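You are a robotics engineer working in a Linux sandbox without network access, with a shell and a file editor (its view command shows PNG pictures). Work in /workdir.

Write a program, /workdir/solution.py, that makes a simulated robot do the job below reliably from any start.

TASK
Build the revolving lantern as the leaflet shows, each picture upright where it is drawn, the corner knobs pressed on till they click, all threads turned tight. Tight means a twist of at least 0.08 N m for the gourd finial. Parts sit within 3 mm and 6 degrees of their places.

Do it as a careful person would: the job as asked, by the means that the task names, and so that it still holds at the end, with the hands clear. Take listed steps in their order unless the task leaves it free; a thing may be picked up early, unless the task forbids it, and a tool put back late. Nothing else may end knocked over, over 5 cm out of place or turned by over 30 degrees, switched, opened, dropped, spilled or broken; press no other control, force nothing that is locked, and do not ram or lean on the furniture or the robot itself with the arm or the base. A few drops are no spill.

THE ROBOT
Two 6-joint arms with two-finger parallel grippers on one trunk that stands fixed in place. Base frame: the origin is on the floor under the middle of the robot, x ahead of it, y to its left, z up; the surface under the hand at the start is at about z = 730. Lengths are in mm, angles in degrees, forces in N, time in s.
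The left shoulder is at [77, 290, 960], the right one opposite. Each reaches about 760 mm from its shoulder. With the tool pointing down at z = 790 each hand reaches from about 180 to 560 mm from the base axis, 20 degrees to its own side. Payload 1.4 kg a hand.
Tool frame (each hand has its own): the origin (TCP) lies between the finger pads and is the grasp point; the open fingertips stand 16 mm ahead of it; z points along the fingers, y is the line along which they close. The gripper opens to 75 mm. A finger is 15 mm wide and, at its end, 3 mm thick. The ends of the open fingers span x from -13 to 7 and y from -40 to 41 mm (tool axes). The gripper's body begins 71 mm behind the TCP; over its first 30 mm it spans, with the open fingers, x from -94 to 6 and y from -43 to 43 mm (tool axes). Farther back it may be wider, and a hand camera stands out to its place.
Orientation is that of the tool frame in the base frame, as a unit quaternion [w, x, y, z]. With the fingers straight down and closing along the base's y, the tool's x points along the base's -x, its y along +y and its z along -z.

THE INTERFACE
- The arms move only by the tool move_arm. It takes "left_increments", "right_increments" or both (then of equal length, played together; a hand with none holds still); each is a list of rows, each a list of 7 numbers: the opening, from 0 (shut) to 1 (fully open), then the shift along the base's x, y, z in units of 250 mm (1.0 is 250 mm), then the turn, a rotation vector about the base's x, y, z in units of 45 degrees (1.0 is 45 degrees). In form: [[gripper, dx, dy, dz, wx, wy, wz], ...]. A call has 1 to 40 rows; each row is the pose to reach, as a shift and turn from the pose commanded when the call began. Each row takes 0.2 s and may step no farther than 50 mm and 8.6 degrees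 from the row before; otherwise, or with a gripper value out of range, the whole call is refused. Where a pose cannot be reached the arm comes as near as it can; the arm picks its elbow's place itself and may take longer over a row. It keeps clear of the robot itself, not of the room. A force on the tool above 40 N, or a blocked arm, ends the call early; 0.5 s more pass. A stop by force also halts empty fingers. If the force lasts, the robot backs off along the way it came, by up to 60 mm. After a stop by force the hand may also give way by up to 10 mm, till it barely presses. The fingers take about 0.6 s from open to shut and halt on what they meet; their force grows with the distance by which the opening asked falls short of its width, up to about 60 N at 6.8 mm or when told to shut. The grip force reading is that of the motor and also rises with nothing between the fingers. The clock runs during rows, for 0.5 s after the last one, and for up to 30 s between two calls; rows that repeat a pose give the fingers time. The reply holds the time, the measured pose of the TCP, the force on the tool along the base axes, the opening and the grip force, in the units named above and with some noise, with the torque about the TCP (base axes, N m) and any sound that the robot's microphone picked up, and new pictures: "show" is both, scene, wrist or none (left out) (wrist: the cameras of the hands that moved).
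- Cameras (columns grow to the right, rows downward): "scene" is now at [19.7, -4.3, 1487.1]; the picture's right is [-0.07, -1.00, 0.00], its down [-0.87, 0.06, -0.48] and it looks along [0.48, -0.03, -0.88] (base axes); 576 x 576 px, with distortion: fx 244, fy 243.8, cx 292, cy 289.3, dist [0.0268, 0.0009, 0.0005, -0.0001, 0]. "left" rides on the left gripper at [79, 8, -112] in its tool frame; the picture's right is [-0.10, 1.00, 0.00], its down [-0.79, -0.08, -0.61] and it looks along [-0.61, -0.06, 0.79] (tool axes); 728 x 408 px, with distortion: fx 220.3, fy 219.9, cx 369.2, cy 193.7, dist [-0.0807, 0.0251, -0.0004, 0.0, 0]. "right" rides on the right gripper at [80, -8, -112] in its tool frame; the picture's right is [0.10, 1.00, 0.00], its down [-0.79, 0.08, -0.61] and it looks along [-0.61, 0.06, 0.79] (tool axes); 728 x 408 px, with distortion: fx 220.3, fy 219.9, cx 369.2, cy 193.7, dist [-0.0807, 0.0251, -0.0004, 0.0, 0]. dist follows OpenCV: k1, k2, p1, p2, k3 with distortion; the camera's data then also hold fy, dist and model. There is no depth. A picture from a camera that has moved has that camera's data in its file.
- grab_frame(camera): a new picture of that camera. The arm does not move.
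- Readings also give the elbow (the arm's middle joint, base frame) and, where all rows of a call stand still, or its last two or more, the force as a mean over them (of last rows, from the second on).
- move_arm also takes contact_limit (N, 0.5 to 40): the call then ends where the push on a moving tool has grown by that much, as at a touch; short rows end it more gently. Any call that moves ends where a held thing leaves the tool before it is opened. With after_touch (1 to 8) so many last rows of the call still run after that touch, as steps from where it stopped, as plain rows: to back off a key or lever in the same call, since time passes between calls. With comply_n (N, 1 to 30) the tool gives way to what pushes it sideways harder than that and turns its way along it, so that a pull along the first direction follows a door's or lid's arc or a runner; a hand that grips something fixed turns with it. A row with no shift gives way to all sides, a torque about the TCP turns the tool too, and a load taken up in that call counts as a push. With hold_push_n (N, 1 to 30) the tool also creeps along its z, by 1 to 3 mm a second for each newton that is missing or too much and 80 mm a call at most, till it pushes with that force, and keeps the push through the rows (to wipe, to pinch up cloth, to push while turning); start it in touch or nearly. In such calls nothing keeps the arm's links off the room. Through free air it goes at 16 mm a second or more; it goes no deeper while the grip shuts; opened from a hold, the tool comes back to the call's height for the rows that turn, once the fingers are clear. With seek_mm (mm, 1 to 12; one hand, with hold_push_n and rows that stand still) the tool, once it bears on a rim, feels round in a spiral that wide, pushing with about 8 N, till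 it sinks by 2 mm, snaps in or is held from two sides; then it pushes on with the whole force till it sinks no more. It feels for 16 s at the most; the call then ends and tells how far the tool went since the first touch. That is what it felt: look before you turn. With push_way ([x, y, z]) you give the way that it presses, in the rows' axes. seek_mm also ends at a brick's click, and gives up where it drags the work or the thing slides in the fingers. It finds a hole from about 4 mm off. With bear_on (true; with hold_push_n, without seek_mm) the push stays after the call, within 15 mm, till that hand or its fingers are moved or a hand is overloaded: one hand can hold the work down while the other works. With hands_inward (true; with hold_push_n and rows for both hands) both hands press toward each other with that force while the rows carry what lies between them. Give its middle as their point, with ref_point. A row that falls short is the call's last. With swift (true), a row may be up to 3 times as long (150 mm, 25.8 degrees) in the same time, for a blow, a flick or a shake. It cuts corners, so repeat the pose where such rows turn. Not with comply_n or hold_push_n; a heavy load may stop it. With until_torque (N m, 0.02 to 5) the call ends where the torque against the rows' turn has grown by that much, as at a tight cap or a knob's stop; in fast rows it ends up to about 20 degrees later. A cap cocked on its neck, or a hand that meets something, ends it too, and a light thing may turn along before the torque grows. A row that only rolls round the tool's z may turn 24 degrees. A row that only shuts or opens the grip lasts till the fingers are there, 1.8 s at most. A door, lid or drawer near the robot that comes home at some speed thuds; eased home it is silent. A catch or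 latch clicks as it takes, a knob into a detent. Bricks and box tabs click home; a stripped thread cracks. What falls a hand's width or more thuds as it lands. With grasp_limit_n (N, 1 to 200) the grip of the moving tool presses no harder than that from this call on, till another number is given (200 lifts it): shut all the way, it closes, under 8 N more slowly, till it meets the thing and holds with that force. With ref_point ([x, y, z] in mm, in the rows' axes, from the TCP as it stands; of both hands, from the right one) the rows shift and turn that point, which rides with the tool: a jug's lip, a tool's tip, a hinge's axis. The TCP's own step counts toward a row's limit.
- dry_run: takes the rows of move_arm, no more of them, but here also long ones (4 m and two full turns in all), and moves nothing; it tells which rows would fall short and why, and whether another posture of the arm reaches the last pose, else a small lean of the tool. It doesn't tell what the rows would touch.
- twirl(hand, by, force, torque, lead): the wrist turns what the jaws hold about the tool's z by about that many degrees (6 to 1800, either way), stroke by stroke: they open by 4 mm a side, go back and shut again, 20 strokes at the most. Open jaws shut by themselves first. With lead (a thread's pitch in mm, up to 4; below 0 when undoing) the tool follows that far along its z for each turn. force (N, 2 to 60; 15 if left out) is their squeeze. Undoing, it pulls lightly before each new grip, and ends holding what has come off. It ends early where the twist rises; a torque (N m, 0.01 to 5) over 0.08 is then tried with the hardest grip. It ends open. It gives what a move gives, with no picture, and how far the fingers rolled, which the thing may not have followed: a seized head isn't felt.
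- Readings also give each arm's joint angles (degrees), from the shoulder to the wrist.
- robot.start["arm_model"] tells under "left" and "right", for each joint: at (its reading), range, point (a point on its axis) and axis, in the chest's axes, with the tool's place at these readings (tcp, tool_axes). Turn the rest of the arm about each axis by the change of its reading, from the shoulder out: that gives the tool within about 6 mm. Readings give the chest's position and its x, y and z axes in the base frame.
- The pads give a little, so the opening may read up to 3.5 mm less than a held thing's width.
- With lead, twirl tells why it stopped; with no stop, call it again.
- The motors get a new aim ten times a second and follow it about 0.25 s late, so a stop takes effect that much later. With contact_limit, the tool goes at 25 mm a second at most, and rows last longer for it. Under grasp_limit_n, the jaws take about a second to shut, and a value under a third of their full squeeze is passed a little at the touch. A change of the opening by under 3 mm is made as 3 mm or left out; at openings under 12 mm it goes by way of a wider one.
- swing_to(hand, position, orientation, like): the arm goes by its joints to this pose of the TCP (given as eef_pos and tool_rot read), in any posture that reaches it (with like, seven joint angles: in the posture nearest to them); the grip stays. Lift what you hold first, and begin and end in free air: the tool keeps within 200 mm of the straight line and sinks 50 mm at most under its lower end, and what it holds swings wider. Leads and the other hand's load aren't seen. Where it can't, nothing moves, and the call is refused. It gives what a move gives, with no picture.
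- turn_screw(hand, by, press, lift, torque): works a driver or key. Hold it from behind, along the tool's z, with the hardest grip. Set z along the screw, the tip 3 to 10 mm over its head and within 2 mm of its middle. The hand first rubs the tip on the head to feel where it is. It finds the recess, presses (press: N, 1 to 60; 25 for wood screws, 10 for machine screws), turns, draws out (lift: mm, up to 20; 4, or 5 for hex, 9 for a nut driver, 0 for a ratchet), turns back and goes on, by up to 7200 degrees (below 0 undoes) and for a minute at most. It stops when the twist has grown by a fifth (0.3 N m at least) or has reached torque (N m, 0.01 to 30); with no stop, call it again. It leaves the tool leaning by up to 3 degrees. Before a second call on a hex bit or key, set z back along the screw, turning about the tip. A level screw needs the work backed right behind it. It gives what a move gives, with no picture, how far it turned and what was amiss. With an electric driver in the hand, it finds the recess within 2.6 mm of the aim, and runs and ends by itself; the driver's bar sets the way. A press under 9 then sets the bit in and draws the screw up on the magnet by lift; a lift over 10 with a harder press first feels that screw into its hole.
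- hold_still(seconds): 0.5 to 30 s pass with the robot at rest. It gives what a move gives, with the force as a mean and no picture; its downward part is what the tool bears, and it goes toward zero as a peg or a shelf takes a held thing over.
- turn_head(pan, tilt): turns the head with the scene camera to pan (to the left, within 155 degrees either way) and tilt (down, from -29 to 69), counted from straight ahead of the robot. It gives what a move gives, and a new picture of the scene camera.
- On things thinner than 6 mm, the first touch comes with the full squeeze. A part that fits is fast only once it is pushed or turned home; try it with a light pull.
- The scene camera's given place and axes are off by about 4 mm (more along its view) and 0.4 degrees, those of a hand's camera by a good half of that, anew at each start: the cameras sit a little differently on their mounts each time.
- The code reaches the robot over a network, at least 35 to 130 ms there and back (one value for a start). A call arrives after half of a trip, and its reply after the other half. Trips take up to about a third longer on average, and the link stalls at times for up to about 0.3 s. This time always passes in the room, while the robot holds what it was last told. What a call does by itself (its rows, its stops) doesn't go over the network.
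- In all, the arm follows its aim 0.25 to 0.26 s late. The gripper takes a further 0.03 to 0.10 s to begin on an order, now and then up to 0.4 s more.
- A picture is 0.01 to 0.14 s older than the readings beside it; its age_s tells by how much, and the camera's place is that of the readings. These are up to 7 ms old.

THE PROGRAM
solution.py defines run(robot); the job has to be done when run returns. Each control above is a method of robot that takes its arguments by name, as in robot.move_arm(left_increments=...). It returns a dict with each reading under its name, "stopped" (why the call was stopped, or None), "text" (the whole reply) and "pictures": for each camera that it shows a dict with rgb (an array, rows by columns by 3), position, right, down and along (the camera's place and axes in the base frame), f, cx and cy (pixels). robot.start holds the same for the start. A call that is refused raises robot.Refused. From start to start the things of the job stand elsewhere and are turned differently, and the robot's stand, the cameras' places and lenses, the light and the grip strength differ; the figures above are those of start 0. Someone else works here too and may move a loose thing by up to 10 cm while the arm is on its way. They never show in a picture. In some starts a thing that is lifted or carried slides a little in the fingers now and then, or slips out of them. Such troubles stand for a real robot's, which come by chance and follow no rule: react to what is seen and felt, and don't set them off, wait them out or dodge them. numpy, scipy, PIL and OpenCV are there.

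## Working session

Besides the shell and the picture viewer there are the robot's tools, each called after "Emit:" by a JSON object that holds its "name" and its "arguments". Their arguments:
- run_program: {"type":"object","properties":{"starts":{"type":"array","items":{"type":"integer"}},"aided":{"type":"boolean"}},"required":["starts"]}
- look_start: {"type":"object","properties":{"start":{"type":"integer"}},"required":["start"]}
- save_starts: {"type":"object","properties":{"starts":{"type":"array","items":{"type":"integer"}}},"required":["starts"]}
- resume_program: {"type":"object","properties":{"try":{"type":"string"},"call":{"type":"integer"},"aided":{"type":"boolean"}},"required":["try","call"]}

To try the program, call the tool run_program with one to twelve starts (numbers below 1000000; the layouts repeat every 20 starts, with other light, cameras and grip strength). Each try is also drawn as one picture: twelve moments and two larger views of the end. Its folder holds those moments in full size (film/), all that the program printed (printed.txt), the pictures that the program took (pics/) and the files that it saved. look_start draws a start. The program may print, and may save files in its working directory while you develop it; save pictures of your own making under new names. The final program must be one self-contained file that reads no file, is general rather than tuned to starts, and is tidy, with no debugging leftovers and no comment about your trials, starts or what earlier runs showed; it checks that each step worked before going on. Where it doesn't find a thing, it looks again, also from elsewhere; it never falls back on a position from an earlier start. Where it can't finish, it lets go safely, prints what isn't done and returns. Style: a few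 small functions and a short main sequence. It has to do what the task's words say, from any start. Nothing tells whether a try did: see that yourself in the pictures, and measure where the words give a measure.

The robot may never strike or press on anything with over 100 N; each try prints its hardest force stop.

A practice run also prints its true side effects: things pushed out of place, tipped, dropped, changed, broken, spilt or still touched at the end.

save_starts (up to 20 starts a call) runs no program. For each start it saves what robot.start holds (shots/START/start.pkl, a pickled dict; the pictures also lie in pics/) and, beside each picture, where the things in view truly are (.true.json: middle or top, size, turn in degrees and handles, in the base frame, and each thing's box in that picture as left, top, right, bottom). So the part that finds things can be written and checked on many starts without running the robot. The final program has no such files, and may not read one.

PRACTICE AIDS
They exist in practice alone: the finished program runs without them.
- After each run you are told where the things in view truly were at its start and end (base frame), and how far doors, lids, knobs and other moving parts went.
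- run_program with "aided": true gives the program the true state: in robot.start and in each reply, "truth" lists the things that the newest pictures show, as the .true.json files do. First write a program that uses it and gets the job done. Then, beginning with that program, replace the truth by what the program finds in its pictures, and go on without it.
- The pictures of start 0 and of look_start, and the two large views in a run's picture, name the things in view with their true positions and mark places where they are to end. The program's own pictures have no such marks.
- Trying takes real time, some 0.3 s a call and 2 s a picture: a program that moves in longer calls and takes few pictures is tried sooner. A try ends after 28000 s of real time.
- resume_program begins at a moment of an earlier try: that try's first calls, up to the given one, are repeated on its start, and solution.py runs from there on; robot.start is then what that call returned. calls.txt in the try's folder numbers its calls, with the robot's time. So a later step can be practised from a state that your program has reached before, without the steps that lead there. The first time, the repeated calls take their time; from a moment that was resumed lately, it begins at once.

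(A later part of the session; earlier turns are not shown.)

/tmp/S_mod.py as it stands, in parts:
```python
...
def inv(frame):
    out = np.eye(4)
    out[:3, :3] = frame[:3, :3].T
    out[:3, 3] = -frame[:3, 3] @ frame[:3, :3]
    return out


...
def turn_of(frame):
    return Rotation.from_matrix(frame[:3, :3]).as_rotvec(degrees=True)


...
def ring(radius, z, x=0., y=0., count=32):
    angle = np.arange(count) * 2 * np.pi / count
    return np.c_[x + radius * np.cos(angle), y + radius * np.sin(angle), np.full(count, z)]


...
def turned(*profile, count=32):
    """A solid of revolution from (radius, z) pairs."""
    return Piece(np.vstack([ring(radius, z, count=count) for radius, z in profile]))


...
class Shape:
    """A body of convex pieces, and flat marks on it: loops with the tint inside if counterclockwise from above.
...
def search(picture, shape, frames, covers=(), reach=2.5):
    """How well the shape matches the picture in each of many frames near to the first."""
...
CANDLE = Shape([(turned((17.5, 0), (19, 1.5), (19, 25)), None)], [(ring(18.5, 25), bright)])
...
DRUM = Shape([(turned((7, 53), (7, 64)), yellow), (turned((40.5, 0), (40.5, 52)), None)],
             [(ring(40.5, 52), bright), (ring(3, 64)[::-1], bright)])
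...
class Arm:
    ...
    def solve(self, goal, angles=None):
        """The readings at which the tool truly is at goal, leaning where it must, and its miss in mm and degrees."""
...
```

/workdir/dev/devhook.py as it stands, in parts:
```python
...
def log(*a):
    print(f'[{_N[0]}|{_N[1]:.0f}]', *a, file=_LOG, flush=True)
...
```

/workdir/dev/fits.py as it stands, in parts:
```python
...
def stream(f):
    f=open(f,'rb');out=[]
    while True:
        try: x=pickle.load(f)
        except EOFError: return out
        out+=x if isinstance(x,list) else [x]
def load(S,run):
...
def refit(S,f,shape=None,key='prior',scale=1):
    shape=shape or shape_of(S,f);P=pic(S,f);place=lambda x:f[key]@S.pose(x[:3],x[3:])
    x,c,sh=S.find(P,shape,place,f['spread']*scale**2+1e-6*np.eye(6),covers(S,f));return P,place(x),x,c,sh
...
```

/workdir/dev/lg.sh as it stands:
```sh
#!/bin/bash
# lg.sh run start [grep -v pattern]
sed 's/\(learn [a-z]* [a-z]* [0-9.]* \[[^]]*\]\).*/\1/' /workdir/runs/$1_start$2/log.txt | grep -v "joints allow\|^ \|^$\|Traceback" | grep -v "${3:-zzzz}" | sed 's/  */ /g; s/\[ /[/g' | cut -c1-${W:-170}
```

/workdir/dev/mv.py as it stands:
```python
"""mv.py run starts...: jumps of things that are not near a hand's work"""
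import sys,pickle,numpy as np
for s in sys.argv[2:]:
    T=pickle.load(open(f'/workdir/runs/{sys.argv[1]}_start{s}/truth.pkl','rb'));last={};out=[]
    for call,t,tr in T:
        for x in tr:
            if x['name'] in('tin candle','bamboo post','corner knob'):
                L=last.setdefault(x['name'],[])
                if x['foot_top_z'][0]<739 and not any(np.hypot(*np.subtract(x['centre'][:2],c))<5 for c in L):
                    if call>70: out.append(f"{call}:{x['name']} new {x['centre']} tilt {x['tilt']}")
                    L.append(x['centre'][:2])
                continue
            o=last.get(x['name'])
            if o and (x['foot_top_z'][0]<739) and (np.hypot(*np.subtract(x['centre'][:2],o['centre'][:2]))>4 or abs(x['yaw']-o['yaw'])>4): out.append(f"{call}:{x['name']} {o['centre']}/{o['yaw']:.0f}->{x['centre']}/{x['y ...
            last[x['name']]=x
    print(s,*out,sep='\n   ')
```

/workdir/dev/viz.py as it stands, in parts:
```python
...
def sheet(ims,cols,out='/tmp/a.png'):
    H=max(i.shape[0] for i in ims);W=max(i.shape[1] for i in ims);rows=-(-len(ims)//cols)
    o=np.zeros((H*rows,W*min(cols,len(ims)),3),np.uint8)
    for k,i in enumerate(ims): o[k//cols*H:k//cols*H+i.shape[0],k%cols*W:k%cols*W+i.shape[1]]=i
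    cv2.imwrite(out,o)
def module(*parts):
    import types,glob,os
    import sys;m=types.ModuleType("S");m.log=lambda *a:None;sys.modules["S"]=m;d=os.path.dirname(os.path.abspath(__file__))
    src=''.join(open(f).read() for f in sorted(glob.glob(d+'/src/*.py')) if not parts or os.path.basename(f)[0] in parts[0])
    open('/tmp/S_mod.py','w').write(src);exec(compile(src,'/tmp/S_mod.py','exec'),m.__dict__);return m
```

```bash
cd /workdir/dev; W=250 ./lg.sh 036 5 | awk -F'[[|]' '$2<=100' | grep -v "learn left\|swing left" | head -70;  W=200 ./lg.sh 036 9 | awk -F'[[|]' '$2<=32'; python3 mv.py 036 5,9,11
```

```text
[1|3] swing right 22 73 0 17
[3|7] lantern 0.39 [574.96 -79.23] -23.655341276211622
[4|7] swing right 22 53 0 16
[6|24] learn right site 0.97 [573.28 -81.9 -24.15]
[7|24] swing right 22 47 0 13
[9|28] learn right site 0.97 [572.95 -80.81 -25.69]
[10|28] swing right 22 42 0 25
[12|35] learn right site 0.98 [571.53 -80.48 -24.92]
[13|35] shift 19 pitch 30 -25 -> 0 [400. -45.]
[13|35] swing right 22 26 864 12
[15|40] learn right site 0.93 [570.61 -80.54 -24.83]
[16|44] stoop [1.03 2.37 2.6 -4.94 3.54 2.14] [0.2 0.76 0.22 -0.3 0.3 0.02]
[17|44] learn right site 0.92 [570.67 -80.01 -24.71]
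[18|48] stoop [1.02 2.52 2.27 -4.82 3.54 2.11] [0.21 1.39 -0.93 0.81 0.42 0.31]
[19|50] base width 25.7
[20|52] TEXT move_arm stopped in row 4 (right hand): the held thing left the tool; the commanded pose is now the measured one
[21|53] TROUBLE right arm stopped: stopped in row 4 (right hand): the held thing left the tool; the commanded pose is now the measured one
[23|58] swing right 22 28 904 23
[25|64] lantern 0.38 [574.56 -78.16] -23.97476284100656
[26|64] swing right 22 55 0 16
[28|80] learn right site 0.98 [572.13 -80.45 -24.79]
[29|80] swing right 22 49 0 13
[31|84] learn right site 0.98 [571.89 -79.87 -24.71]
[32|84] swing right 22 47 0 25
[34|91] learn right site 0.98 [571.73 -79.69 -24.67]
[35|91] shift 19 pitch 30 -25 -> 0 [400. -50.]
[35|91] swing right 22 26 864 12
[37|96] learn right site 0.91 [571.14 -79.67 -24.68]
[38|100] stoop [1.03 2.36 2.6 -4.94 3.55 2.14] [0.2 0.93 -0.27 0.18 0.21 -0.05]
[39|100] learn right site 0.91 [571.17 -79.11 -24.67]
[40|103] stoop [1.02 2.51 2.28 -4.82 3.54 2.11] [0.21 0.86 -0.05 0.05 0.34 -0.1 ]
[41|106] base width 25.7
[42|107] TEXT move_arm stopped in row 4 (right hand): the held thing left the tool; the commanded pose is now the measured one
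[43|108] TROUBLE right arm stopped: stopped in row 4 (right hand): the held thing left the tool; the commanded pose is now the measured one
[45|113] swing right 22 23 880 22
[47|119] lantern 0.38 [573.24 -76.84] -24.79646176530443
[48|119] swing right 22 56 0 16
[50|135] learn right site 0.98 [572.08 -78.43 -24.78]
[51|135] swing right 22 48 0 14
[53|139] learn right site 0.99 [571.87 -78.3 -24.75]
[54|139] swing right 22 43 0 25
[56|146] learn right site 0.98 [571.71 -78.22 -24.71]
[57|146] shift 19 pitch 30 -25 -> 0 [400. -55.]
[57|146] swing right 22 26 864 12
[59|150] learn right site 0.91 [571.31 -78.24 -24.79]
[60|154] stoop [1.03 2.36 2.6 -4.92 3.54 2.14] [0.05 1.33 0.19 0.16 0.1 -0.16]
[61|154] learn right site 0.91 [571.42 -77.95 -24.8 ]
[62|158] stoop [1.02 2.5 2.28 -4.8 3.54 2.11] [0.2 1.46 0.34 -0.11 0.22 0.18]
[63|160] base width 0.0
[66|166] learn right site 0.94 [571.19 -78.04 -24.8 ]
[67|166] shift 19 pitch 30 -25 -> 0 [400. -55.]
[67|166] swing right 22 32 0 4
[69|170] learn right site 0.93 [571.05 -78.08 -24.77]
[70|174] stoop [1.03 2.37 2.58 -4.91 3.54 2.14] [0.15 1.15 -0.16 0.1 0.02 0.14]
[71|174] learn right site 0.9 [571.07 -77.86 -24.78]
[72|178] stoop [1.02 2.52 2.26 -4.79 3.54 2.11] [0.22 1.15 -0.04 0.05 0.23 0.25]
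[73|180] base width 0.0
[76|186] learn right site 0.95 [571.16 -78.37 -24.85]
[77|186] shift 19 pitch 30 -25 -> 0 [400. -55.]
[77|186] swing right 22 32 0 4
[79|188] learn right site 0.92 [570.91 -77.99 -24.82]
[80|192] stoop [1.03 2.38 2.56 -4.9 3.54 2.14] [0.25 0.75 -0.37 0.18 0.2 -0.02]
[81|192] learn right site 0.91 [570.94 -77.58 -24.74]
[82|196] stoop [1.02 2.52 2.24 -4.78 3.54 2.11] [0.24 0.67 -0.25 0.1 0.2 0.11]
[83|198] base width 25.7
[84|205] carried 25.7 [-8.15 -5.85 3.78] [-3.9, -1.1, 7.1]
[87|211] learn right site 0.95 [390.67 -61.23 -0.13]
[88|211] swing right 22 30 890 11
[90|215] learn right site 0.99 [390.79 -60.72 -0.25]
[91|215] swing right 22 40 0 14
[0|0] swing left 22 42 0 7
[1|3] swing right 22 39 0 15
[3|7] lantern 0.2 [500.39 -103.21] -103.94706942365183
[4|7] swing right 22 47 0 16
[6|25] learn right site 0.94 [510.26 -105.44 -102.87]
[7|25] swing right 22 66 0 10
[9|29] learn right site 0.99 [508.9 -107.14 -103.85]
[10|29] swing right 22 66 0 17
[12|34] learn right site 1.0 [509.05 -107.84 -104.35]
[13|34] shift 92 pitch 15 -104 -> -63 [350. -60.]
[13|34] swing right 22 36 0 18
[15|40] learn right site 0.98 [508.79 -107.61 -104.35]
[16|43] stoop [0.97 1.26 4.35 -6.84 2.82 1.04] [0.11 0.38 -0.63 0.36 0.05 -0.02]
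[17|43] learn right site 0.01 [507.89 -107.37 -104.35]
[17|43] TROUBLE the base is not where it was
[19|50] swing right 22 28 874 21
[21|55] lantern 0.17 [406.68 -100.37] -104.68252340828919
[22|55] swing right 22 48 0 17
[24|73] learn right site 0.97 [413.56 -106.1 -106.75]
[25|73] swing right 22 65 0 10
[27|76] learn right site 1.0 [412.79 -106.58 -106.6 ]
[28|76] swing right 22 66 0 18
[30|82] learn right site 1.0 [412.72 -106.65 -106.8 ]
[31|82] shift 82 pitch 0 -107 -> -32 [350. -60.]
[31|82] swing right 22 52 0 17
Refused: it found no way there; nothing movedTraceback (most recent call last):
  File "/workdir/dev/mv.py", line 4, in <module>
    T=pickle.load(open(f'/workdir/runs/{sys.argv[1]}_start{s}/truth.pkl','rb'));last={};out=[]
                  ~~~~^^^^^^^^^^^^^^^^^^^^^^^^^^^^^^^^^^^^^^^^^^^^^^^^^^^^^^^^
FileNotFoundError: [Errno 2] No such file or directory: '/workdir/runs/036_start5,9,11/truth.pkl'
```

```bash
cd /workdir/dev; cp -r src src_old4; for s in 9 11; do python3 mv.py 036 $s; done; cat mv.py; python3 - <<'P'
import pickle,glob,numpy as np,cv2,viz
f=sorted(glob.glob('/workdir/runs/036_start7/survey*[0-9].pkl'))[-1];print(f)
D=pickle.load(open(f,'rb'));ims=[]
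for rgb,fo,mi,di,eye in D:
    im=rgb[:,:,::-1].copy()
    ims.append(cv2.rotate(im,cv2.ROTATE_180)[60:] if im.shape[0]!=im.shape[1] else cv2.resize(im[190:364,110:474],None,fx=2,fy=2,interpolation=cv2.INTER_CUBIC))
viz.sheet(ims,2)
P
```

```text
9
   17:lantern base [508.0, -109.0, 742.0]/-15->[413.0, -108.0, 742.0]/-18
   41:lantern base [413.0, -108.0, 742.0]/-18->[343.0, -68.0, 742.0]/57
   53:lantern base [343.0, -68.0, 742.0]/57->[350.0, -65.0, 742.0]/90
11
   23:lantern base [468.0, -109.0, 742.0]/64->[350.0, -75.0, 742.0]/89
"""mv.py run starts...: jumps of things that are not near a hand's work"""
import sys,pickle,numpy as np
for s in sys.argv[2:]:
    T=pickle.load(open(f'/workdir/runs/{sys.argv[1]}_start{s}/truth.pkl','rb'));last={};out=[]
    for call,t,tr in T:
        for x in tr:
            if x['name'] in('tin candle','bamboo post','corner knob'):
                L=last.setdefault(x['name'],[])
                if x['foot_top_z'][0]<739 and not any(np.hypot(*np.subtract(x['centre'][:2],c))<5 for c in L):
                    if call>70: out.append(f"{call}:{x['name']} new {x['centre']} tilt {x['tilt']}")
                    L.append(x['centre'][:2])
                continue
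            o=last.get(x['name'])
            if o and (x['foot_top_z'][0]<739) and (np.hypot(*np.subtract(x['centre'][:2],o['centre'][:2]))>4 or abs(x['yaw']-o['yaw'])>4): out.append(f"{call}:{x['name']} {o['centre']}/{o['yaw']:.0f}->{x['centre']}/{x['yaw']:.0f}")
            last[x['name']]=x
    print(s,*out,sep='\n   ')
/workdir/runs/036_start7/survey64.pkl
```

View /tmp/a.png

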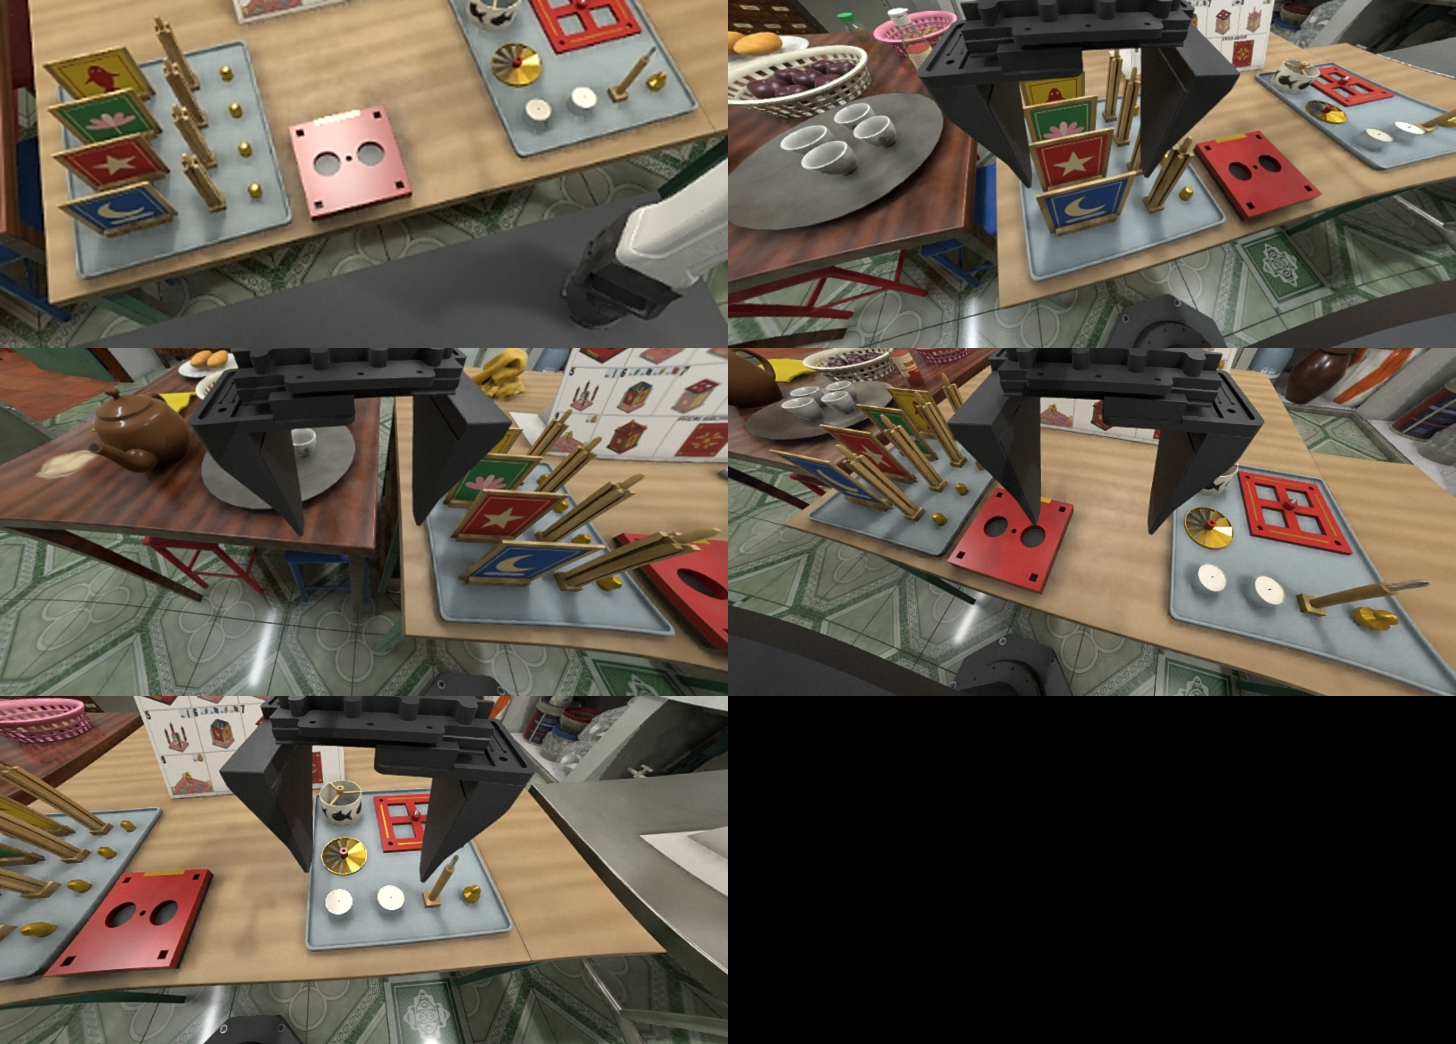

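```bash
cd /workdir/dev; cat > t42.py <<'P'
import viz,fits,glob,sys,numpy as np,collections
S=viz.module('abcdefgh');np.set_printoptions(precision=1,suppress=True,linewidth=200);R=collections.defaultdict(list);big=[]
for d in sorted(glob.glob(f'/workdir/runs/{sys.argv[1]}_start*')):
    for f in fits.stream(d+'/fits.pkl'):
        c=S.inv(f['prior'])@f['post'];x=np.r_[c[:3,3],S.turn_of(c)];chi=x@np.linalg.solve(f['spread']+1e-3*np.eye(6),x)
        far=f['post'][2,3]>215 and f['shape'] not in('BASE','LANTERN')
        if f['share']>.3:
            R[f['shape']+' far'*bool(far)].append((chi,f['share']))
            if chi>22: big.append((d[-3:],f['call'],f['shape'],round(chi),round(f['share'],2),x))
for k,v in sorted(R.items()): v=np.array(v);print(k,len(v),'chi',np.percentile(v[:,0],[50,90,99,100]),'share',(100*np.percentile(v[:,1],[1,10,50])))
for b in big[:40]: print(*b)
P
python3 t42.py 036; W=150 ./lg.sh 036 9 | awk -F'[[|]' '$2>=177 && $2<=184';  W=150 ./lg.sh 036 11 | awk -F'[[|]' '$2>=151 && $2<=158'; python3 fits.py 036_start9 181,183 2 400; cp /tmp/a.png /tmp/b.png; python3 fits.py 036_start11 155,157 2 400; python3 -c "
import cv2,numpy as np;cv2.imwrite('/tmp/a.png',np.hstack([cv2.imread('/tmp/b.png'),cv2.imread('/tmp/a.png')]))"
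```

```text
BASE 212 chi [ 1.9  5.6 10.1 11.6] share [84.7 91.5 97.3]
CANDLE 157 chi [ 1.7 13.8 17.1 25.2] share [30.7 34.9 76.6]
CANDLE far 51 chi [ 0.5  2.5 16.7 17. ] share [31.5 35.3 90.3]
DRUM 53 chi [ 0.6  4.9 15.4 25. ] share [36.5 44.2 57.7]
DRUM far 19 chi [ 1.   8.3 10.8 11. ] share [30.2 31.5 40.4]
LANTERN 394 chi [0.6 2.5 6.6 9.3] share [62.  69.2 82.2]
PART 210 chi [0.5 2.4 4.5 7.7] share [43.6 68.5 76.8]
PART far 348 chi [ 0.8  2.9 12.9 37.4] share [53.8 66.4 86.3]
POST 170 chi [ 1.4  6.3 15.5 22.1] share [55.4 69.1 78.9]
POST far 86 chi [ 0.3  1.2  4.9 14.5] share [57.6 67.2 83.1]
SPINDLE 50 chi [0.6 1.7 4.1 4.1] share [65.4 71.8 81.1]
SPINDLE far 44 chi [0.3 1.2 2.8 3.4] share [55.1 73.6 83.1]
STILE 81 chi [ 0.5  3.4 27.2 28.5] share [32.  38.7 60.8]
STILE far 5 chi [0.4 1.9 2.5 2.6] share [35.  35.8 59.1]
WHEEL 65 chi [0.7 2.  5.3 6.5] share [55.5 60.5 71.7]
WHEEL far 35 chi [0.6 2.  3.4 3.6] share [59.6 71.2 77.8]
rt4 172 DRUM 25 0.33 [ -4.6  -0.2 -19.6  -0.   -2.3   0. ]
rt5 205 PART 37 0.85 [-10.6   5.6  -5.6   0.7   1.3  -0.3]
rt5 695 STILE 29 0.32 [-3.9 -3.7  0.2 -1.4  1.7  0.3]
rt5 695 STILE 27 0.8 [-43.4  -0.6  14.4  -0.2  21.5   0.1]
rt6 131 CANDLE 25 0.9 [-7.   0.1 -0.9 -0.1 24.4  0. ]
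rt7 279 POST 22 0.88 [-8.8 -1.7 -0.6 -0.6  3.4  0. ]
[177|361] learn right site 0.83 [349.76 -62.52 -0.22]
[177|361] locate 0.76 [-0.09 -0.03 -1.48 0.42 -0.11 -0.01]
[177|361] inspect right spindle 0.76 [-0.09 -0.03 -1.48] [0.42 -0.11 -0.01]
[177|361] ===== drum
[179|361] plan 23 pitch 15 [-1.9 0. 70.21] yaws 4 0 [-3.61 58.9 54.88 52.18 88.85 -10.3 ]
[179|361] swing right 22 29 0 12
[181|368] locate 0.68 [-5.57 1.4 -0.12 -0.05 -0.07 -0. ]
[182|372] stoop [0.81 2.89 0.88 -4.41 2.36 1.23] [0.11 0.22 -0.61 0.15 0.11 0.03]
[182|372] at grip 14.0 [2. 0.5 0.95]
[183|372] locate 0.4 [0.62 -1.53 -0.36 0.04 -0. 0. ]
[183|372] TROUBLE the drum is not where it was
[151|302] learn right site 0.94 [346.39 -72.68 -0.73]
[151|302] locate 0.82 [-0.05 0.08 -0.66 0.57 0.01 0. ]
[151|302] inspect right spindle 0.82 [-0.05 0.08 -0.66] [0.57 0.01 0. ]
[151|302] ===== drum
[153|302] plan 23 pitch 15 [-1.9 0. 70.21] yaws 5 0 [-2.15 43.9 82.48 38.88 90.71 -8.43]
[153|302] swing right 22 28 0 11
[155|308] locate 0.63 [-5.27 -0.27 -0.38 -0.01 0. 0. ]
[156|312] stoop [0.9 2.91 1.66 -5.6 1.73 -1.08] [-0.01 0.05 0.14 -0.15 0.17 -0.13]
[156|312] at grip 14.0 [-0.37 -0.65 -0.98]
[157|312] locate 0.39 [0.6 0.24 -0.88 0.04 0.09 -0. ]
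[157|312] TROUBLE the drum is not where it was
```

View /tmp/a.png

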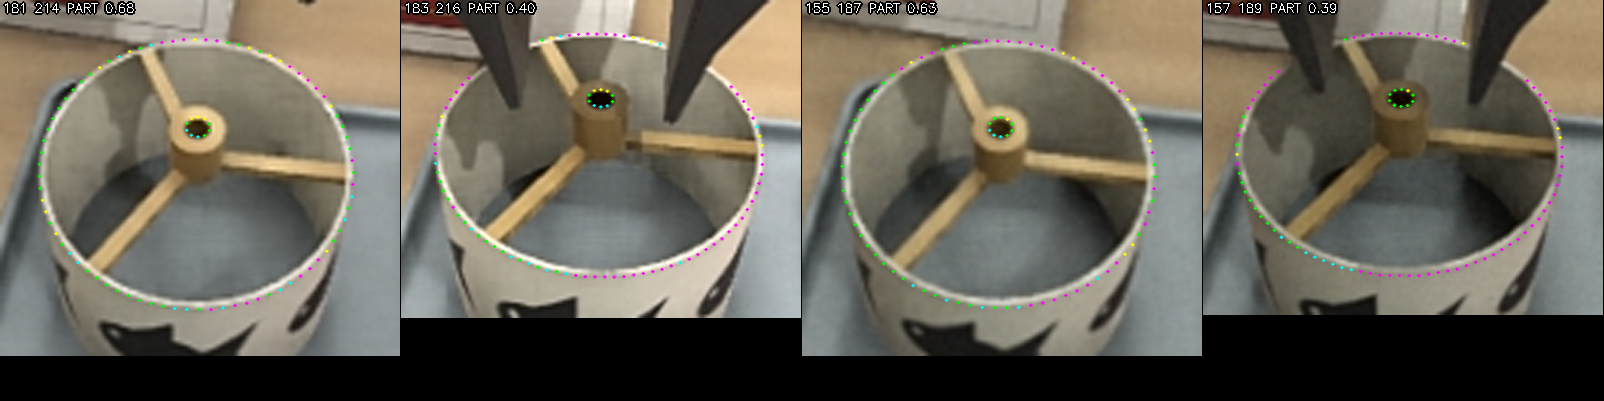

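```bash
cd /workdir/dev; cat > t43.py <<'P'
import viz,fits,glob,sys,numpy as np,collections,pickle
S=viz.module('abcdefgh');np.set_printoptions(precision=2,suppress=True,linewidth=200)
from S import *
body=[(turned((7, 53), (7, 64)), yellow), (turned((40.5, 0), (40.5, 52)), None)]
V={'DRUM':{'old':DRUM,'in39.3':Shape(body,[(ring(39.3,52)[::-1],bright),(ring(3,64)[::-1],bright)]),
 'both':Shape(body,[(ring(39.3,52)[::-1],bright),(ring(40.7,52),bright),(ring(3,64)[::-1],bright)]),
 'in+hub':Shape(body,[(ring(39.3,52)[::-1],bright),(ring(7,64),yellow),(ring(3,64)[::-1],bright)]),
 'in38.8+hub':Shape(body,[(ring(38.8,52)[::-1],bright),(ring(7,64),yellow),(ring(3,64)[::-1],bright)])},
 'CANDLE':{r:Shape(CANDLE.solids,[(ring(r,25),bright)]) for r in (18.5,18.8,19.1)}}[sys.argv[1]]
R=collections.defaultdict(list)
for s in (0,2,3,4,6,7,9,11):
    F=fits.load(S,f'036_start{s}');seen=set()
    F=[f for f in F if (f['shape']==sys.argv[1] or f['shape']=='PART' and len(f['marks'])==len(getattr(S,sys.argv[1]).marks) and np.allclose(f['marks'][0][0][0],getattr(S,sys.argv[1]).marks[0][0][0])) and f['call'] not in seen and not seen.add(f['call'])][:14]
    for f in F:
        for k,sh in V.items():
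            P,fr,x,c,share=fits.refit(S,f,sh)
            if share>0: R[k,'far' if fr[2,3]>215 else 'near'].append((share,x[2]))
for k,v in R.items(): v=np.array(v);print(k,len(v),'share',np.percentile(v[:,0],[0,10,50]),'dz',v[:,1].mean().round(2),v[:,1].std().round(2))
P
python3 t43.py DRUM & python3 t43.py CANDLE > /tmp/c.txt; wait; cat /tmp/c.txt;  W=150 ./lg.sh 036 9 | awk -F'[[|]' '$2>=130 && $2<=134'
```

```text
('old', 'far') 41 share [0.03 0.1  0.3 ] dz -1.04 3.95
('in39.3', 'far') 43 share [0.54 0.71 0.84] dz -0.51 1.0
('both', 'far') 43 share [0.12 0.45 0.59] dz -0.6 1.61
('in+hub', 'far') 43 share [0.44 0.68 0.8 ] dz -0.53 1.01
('in38.8+hub', 'far') 43 share [0.53 0.7  0.83] dz -0.18 0.73
('old', 'near') 39 share [0.26 0.43 0.56] dz -0.17 0.47
('in39.3', 'near') 38 share [0.58 0.67 0.86] dz -0.93 0.45
('both', 'near') 38 share [0.45 0.56 0.72] dz -0.92 0.55
('in+hub', 'near') 38 share [0.6  0.63 0.81] dz -1.03 0.49
('in38.8+hub', 'near') 38 share [0.57 0.65 0.82] dz -0.26 0.42
(18.5, 'far') 35 share [0.22 0.34 0.9 ] dz 0.57 1.04
(18.8, 'far') 34 share [0.21 0.46 0.9 ] dz 0.25 0.72
(19.1, 'far') 32 share [0.21 0.67 0.9 ] dz -0.14 0.59
(18.5, 'near') 69 share [0.31 0.57 0.78] dz -0.46 0.7
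(18.8, 'near') 69 share [0.33 0.5  0.74] dz -0.63 0.8
(19.1, 'near') 69 share [0.32 0.42 0.66] dz -0.64 0.85
[130|280] learn right slip 0.83 [0.29 0.63 -0.56 -0.08 1.44 0.01]
[130|280] learn right site 0.89 [349.77 -63.26 0.1 ]
[131|280] learn left site 0.79 [351.43 -65.62 -0.28]
[131|280] learn right slip 0.0 [3.01 0.3 -5.01 -0.04 0.7 0.04]
[131|280] learn right slip 0.36 [0.45 0.63 -1.11 -0.08 1.54 0.01]
[131|280] over [-1.38 1.96 46.39]
[132|285] stoop [1.25 3.06 1.97 -5.13 2.53 1.17] [0.25 0.25 -0.37 0.24 0.27 -0.06]
[132|285] lower [0. 0. 17.] lag [-0.13 -0.8 0.21] [0.29 0.05 -0.3 ] [0.3, -0.6, 2.1]
[133|285] learn right slip 0.89 [0.3 0.58 -0.48 -0.09 1.1 -0. ]
[133|285] learn right site 0.89 [349.18 -63.25 -0.13]
[134|285] learn left site 0.77 [351.53 -65.24 -0.28]
[134|285] learn right slip 0.0 [3.45 0.48 -5.08 0.03 0.33 -0.08]
[134|285] learn right slip 0.63 [1.49 0.64 -20.71 -0.09 3.6 -0. ]
[134|285] hover [0.53 -1.09 -3.1 ]
```

```bash
cd /workdir/dev; python3 cmp.py 036 0,2,3,4,5,7,9,11,17 candle hover 2>/dev/null | sed 's/  */ /g; s/\[ /[/g' | cut -c1-125; python3 cmp.py 036 0,2,3,4,5,7,9,11 drum,wheel,spindle hover 2>/dev/null | sed 's/  */ /g; s/\[ /[/g' | cut -c1-125 | sort -k3,3 -s
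```

```text
0 82 candle hover est [-0.2 -1.5 13.7] true [0. -2. 12.] tilt 2 err [-0.2 0.5 1.7] rl.61 rl.55 ri.97 li.95 rl.82
0 85 candle hover est [1.6 0.3 20.2] true [2. 0. 18.] tilt 2 err [-0.4 0.3 2.2] rl.35 rl.54 ri.98 li.95 rl.82
0 114 candle hover est [0.2 -2.3 16.3] true [0. -3. 15.] tilt 1 err [0.2 0.7 1.3] rl.86 ri.89 li.86 rl.00 rl.00
2 91 candle hover est [0.8 -1.2 17.9] true [0. -2. 17.] tilt 1 err [0.8 0.8 0.9] rl.63 rl.72 ri.94
2 118 candle hover est [-1.1 -2. 17.4] true [-2. -3. 17.] tilt 1 err [0.9 1. 0.4] rl.86 ri.83 li.81 rl.00 rl.22
3 78 candle hover est [-0.7 -0.8 15.6] true [-0.6 -0. 15. ] tilt 0 err [-0.1 -0.8 0.6] rl.80 ri.87
3 105 candle hover est [-0.3 -1.5 15.5] true [-0.4 -1. 15. ] tilt 1 err [0.1 -0.4 0.5] rl.83 ri.85 li.69 rl.00 rl.00
4 78 candle hover est [-0.2 -0.8 17. ] true [-1.4 -1. 17. ] tilt 1 err [1.2 0.2 -0. ] rl.85 ri.94
4 105 candle hover est [-0.4 -2.7 16.6] true [-1.6 -4. 17. ] tilt 1 err [1.3 1.2 -0.4] rl.83 ri.86 li.77 rl.00 rl.11
5 142 candle hover est [1.1 -1.7 17.2] true [1. -2. 17.] tilt 1 err [0.1 0.3 0.2] rl.84 ri.94
5 170 candle hover est [-0.1 -1.1 19.6] true [-1. -2. 18.] tilt 1 err [0.9 0.9 1.6] rl.86 ri.81 li.83 rl.35 rl.46
7 78 candle hover est [2.2 -1.4 18.2] true [2. -2. 18.] tilt 1 err [0.2 0.6 0.2] rl.80 rl.79 ri.92
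7 105 candle hover est [-0.3 -2.3 15.3] true [-1. -3. 16.] tilt 1 err [0.7 0.7 -0.7] rl.81 ri.84 li.80 rl.00 rl.36
9 107 candle hover est [1.9 -0.8 17.4] true [3. -1. 16.] tilt 2 err [-1.1 0.2 1.4] rl.83 ri.95
9 134 candle hover est [0.5 -1.1 -3.1] true [1. -1. 0.] tilt 0 err [-0.5 -0.1 -3.1] rl.89 ri.89 li.77 rl.00 rl.63
11 80 candle hover est [1.5 -1.4 17.4] true [1.4 -1. 14. ] tilt 4 err [0. -0.5 3.4] rl.82 ri.89
11 107 candle hover est [-3.3 -2.2 17. ] true [-2.4 -1. 15. ] tilt 3 err [-0.9 -1.1 2. ] rl.74 rl.85 ri.91 li.82 rl.00 rl.34
11 110 candle hover est [0. -0.6 17. ] true [0.6 0. 14. ] tilt 3 err [-0.5 -0.6 3. ] rl.67 rl.81 ri.92 li.76 rl.36 rl.00
17 87 candle hover est [1.7 -1.9 16.8] true [1. -2. 17.] tilt 0 err [0.7 0.1 -0.2] rl.55 rl.44 ri.85 li.95 rl.70 rl.34
0 171 drum hover est [-0.3 0.2 27.2] true [-1. 0. 26.] tilt 1 err [0.7 0.2 1.2] rl.40 rl.40 ri.95 li.88 rl.11 rl.27
2 180 drum hover est [0.2 -1. 27.3] true [-1. -1. 26.] tilt 1 err [1.2 0. 1.3] rl.74 rl.74 ri.91 li.83 rl.19 rl.18
3 164 drum hover est [-0.2 -0.4 27.7] true [-2. -0. 28.] tilt 0 err [1.8 -0.4 -0.3] rl.58 rl.61 ri.89 li.65 rl.10 rl.13
4 168 drum hover est [-1. -0.1 29. ] true [-3. 0.1 28. ] tilt 1 err [2. -0.1 1. ] rl.44 rl.46 ri.94 li.85 rl.20 rl.30
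5 236 drum hover est [-0.9 -0.8 28.2] true [-2. -1. 26.] tilt 1 err [1.1 0.2 2.2] rl.52 rl.16 ri.92 li.85 rl.19 rl.21
7 167 drum hover est [0.1 -1.3 24.9] true [-1. -1. 23.] tilt 1 err [1.1 -0.3 1.9] rl.51 rl.14 ri.73 li.88 rl.38 rl.19
7 170 drum hover est [0.6 -0.3 27.7] true [-1. 0. 27.] tilt 1 err [1.6 -0.3 0.7] rl.50 rl.14 ri.69 li.92 rl.27 rl.19
9 223 drum hover est [1.9 0.6 27.4] true [2. 1. 27.] tilt 1 err [-0.1 -0.4 0.4] rl.67 rl.74 ri.83 li.78 rl.32 rl.40
11 197 drum hover est [0.8 -1. 27.3] true [0. -1. 25.] tilt 1 err [0.8 -0. 2.3] rl.62 rl.63 ri.91 li.81 rl.13 rl.17
0 143 spindl hover est [-0.5 -0.5 15.8] true [1. 0. 16.] tilt 1 err [-1.5 -0.5 -0.2] rl.76 rl.76 ri.87 li.80 rl.91
2 150 spindl hover est [0.6 -1.4 15.9] true [1. 0. 17.] tilt 1 err [-0.4 -1.4 -1.1] rl.83 ri.83 li.83 rl.83
3 134 spindl hover est [0. -1.7 16. ] true [1. -1. 16.] tilt 1 err [-1. -0.8 0. ] rl.81 ri.77 li.70 rl.82
4 134 spindl hover est [-0.4 -3.5 15.4] true [-0. -2. 17.] tilt 1 err [-0.4 -1.5 -1.6] rl.87 ri.72 li.86 rl.92
4 137 spindl hover est [0.7 0.5 17.8] true [1. 2. 19.] tilt 0 err [-0.3 -1.5 -1.2] rl.75 rl.87 ri.77 li.88 rl.90
5 208 spindl hover est [0.6 -1.1 15.6] true [2. 0. 16.] tilt 1 err [-1.4 -1.1 -0.4] rl.91 ri.81 li.84 rl.83
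7 137 spindl hover est [-1.6 -1.2 16.6] true [-1. -1. 18.] tilt 0 err [-0.6 -0.2 -1.4] rl.90 ri.70 li.86 rl.90
9 163 spindl hover est [-0.7 -0.5 14.9] true [1. 0. 15.] tilt 1 err [-1.7 -0.5 -0.1] rl.76 rl.76 ri.72 li.85 rl.81
11 140 spindl hover est [-0.2 -1.1 15. ] true [0. 0. 16.] tilt 1 err [-0.2 -1.1 -1. ] rl.67 rl.78 ri.85 li.74 rl.87
0 198 wheel hover est [-0.1 -1.1 14.5] true [0. -1. 14.] tilt 0 err [-0.1 -0.1 0.5] rl.71 rl.68 ri.96 li.90 rl.88
2 207 wheel hover est [-0.1 -0.8 14.7] true [-1. 0. 15.] tilt 1 err [0.9 -0.8 -0.3] rl.63 rl.61 ri.92
3 191 wheel hover est [0. -2.6 17.5] true [0. -2. 17.] tilt 1 err [0. -0.6 0.5] rl.75 rl.80 ri.92 li.79 rl.90
4 194 wheel hover est [0.9 -1.8 16.5] true [-1. -2. 18.] tilt 1 err [1.9 0.2 -1.5] rl.60 rl.60 ri.92
5 266 wheel hover est [-2. -1.6 14.1] true [-2. -1. 14.] tilt 1 err [0. -0.6 0.1] rl.81 ri.91 li.88 rl.84
5 269 wheel hover est [-2.2 0.8 18.6] true [-1. 1. 18.] tilt 0 err [-1.2 -0.2 0.6] rl.79 rl.79 ri.93 li.88 rl.79 rl.84
7 244 wheel hover est [-0.6 -0.2 15.5] true [-1. 0. 16.] tilt 0 err [0.4 -0.2 -0.5] rl.69 rl.70 ri.88 li.88 rl.79 rl.79
9 252 wheel hover est [1.8 -0.7 15.2] true [2. 0. 15.] tilt 1 err [-0.2 -0.7 0.2] rl.68 rl.72 ri.92 li.83 rl.77 rl.75
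11 223 wheel hover est [1.2 -0.6 16.7] true [0. 0. 17.] tilt 1 err [1.2 -0.6 -0.3] rl.64 rl.65 ri.96
```

```bash
cd /workdir/dev; cat > t44.py <<'P'
import re,glob,sys,numpy as np,collections
np.set_printoptions(precision=1,suppress=True,linewidth=200);R=collections.defaultdict(list)
for d in sorted(glob.glob(f'/workdir/runs/{sys.argv[1]}_start*')):
    cur=[]
    for l in open(d+'/log.txt'):
        m=re.search(r'inspect (\w+) ([a-z ]+) ([\d.]+) \[(.*)\] \[(.*)\]',l)
        if m: cur.append((float(m[3]),np.array(m[4].split(),float),np.array(m[5].split(),float),m[2].split()[-1]))
        elif cur and ('=====' in l or 'real' in l):
            b=max(cur,key=lambda c:c[0]);R[b[3]].append(f"{b[0]:.2f}/{b[1][2]:.1f}/{np.hypot(*b[2][:2]):.0f}");cur=[]
for k,v in R.items(): print(k,*sorted(v))
P
python3 t44.py 036
```

```text
candle 0.38/2.6/0 0.92/1.0/0 1.00/-0.1/0 1.00/0.1/0 1.00/0.1/0 1.00/0.2/0 1.00/0.3/0 1.00/0.5/0 1.00/0.7/0 1.00/0.9/0 1.00/1.3/0 1.00/1.6/1 1.00/1.7/0 1.00/2.7/0 1.00/2.8/0 1.00/2.9/0 1.00/3.0/0
spindle 0.76/-0.3/0 0.76/-1.5/0 0.76/-2.3/0 0.77/-0.7/0 0.78/-0.8/0 0.82/-0.7/1 0.90/-1.8/0 1.00/-1.9/0
drum 0.50/2.5/1 0.63/2.2/0 0.68/1.9/0 0.69/1.4/0 0.70/2.3/0 0.72/1.9/0 0.78/2.2/1 0.82/2.4/0
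wheel 0.61/-1.9/1 0.71/-0.7/1 0.73/-0.5/0 0.73/-0.6/1 0.78/-1.4/1 0.78/-1.8/1 0.80/-0.9/1 0.81/-0.8/0
post 0.75/1.0/0 0.82/0.1/0 0.83/0.4/0 0.84/0.2/0 0.85/1.2/0 0.86/-1.5/0 0.86/0.7/0 0.87/-1.2/0 0.87/0.1/0 0.89/0.0/0 0.89/0.3/0 0.90/0.8/0 0.90/1.0/0 0.91/0.2/0 0.93/0.2/0 0.96/0.5/0 0.98/-0.0/0
panel 0.68/0.8/0 0.72/0.9/0 0.75/1.2/0 0.77/0.8/0 0.79/-2.3/0 0.83/0.1/0 0.88/-0.4/0
```

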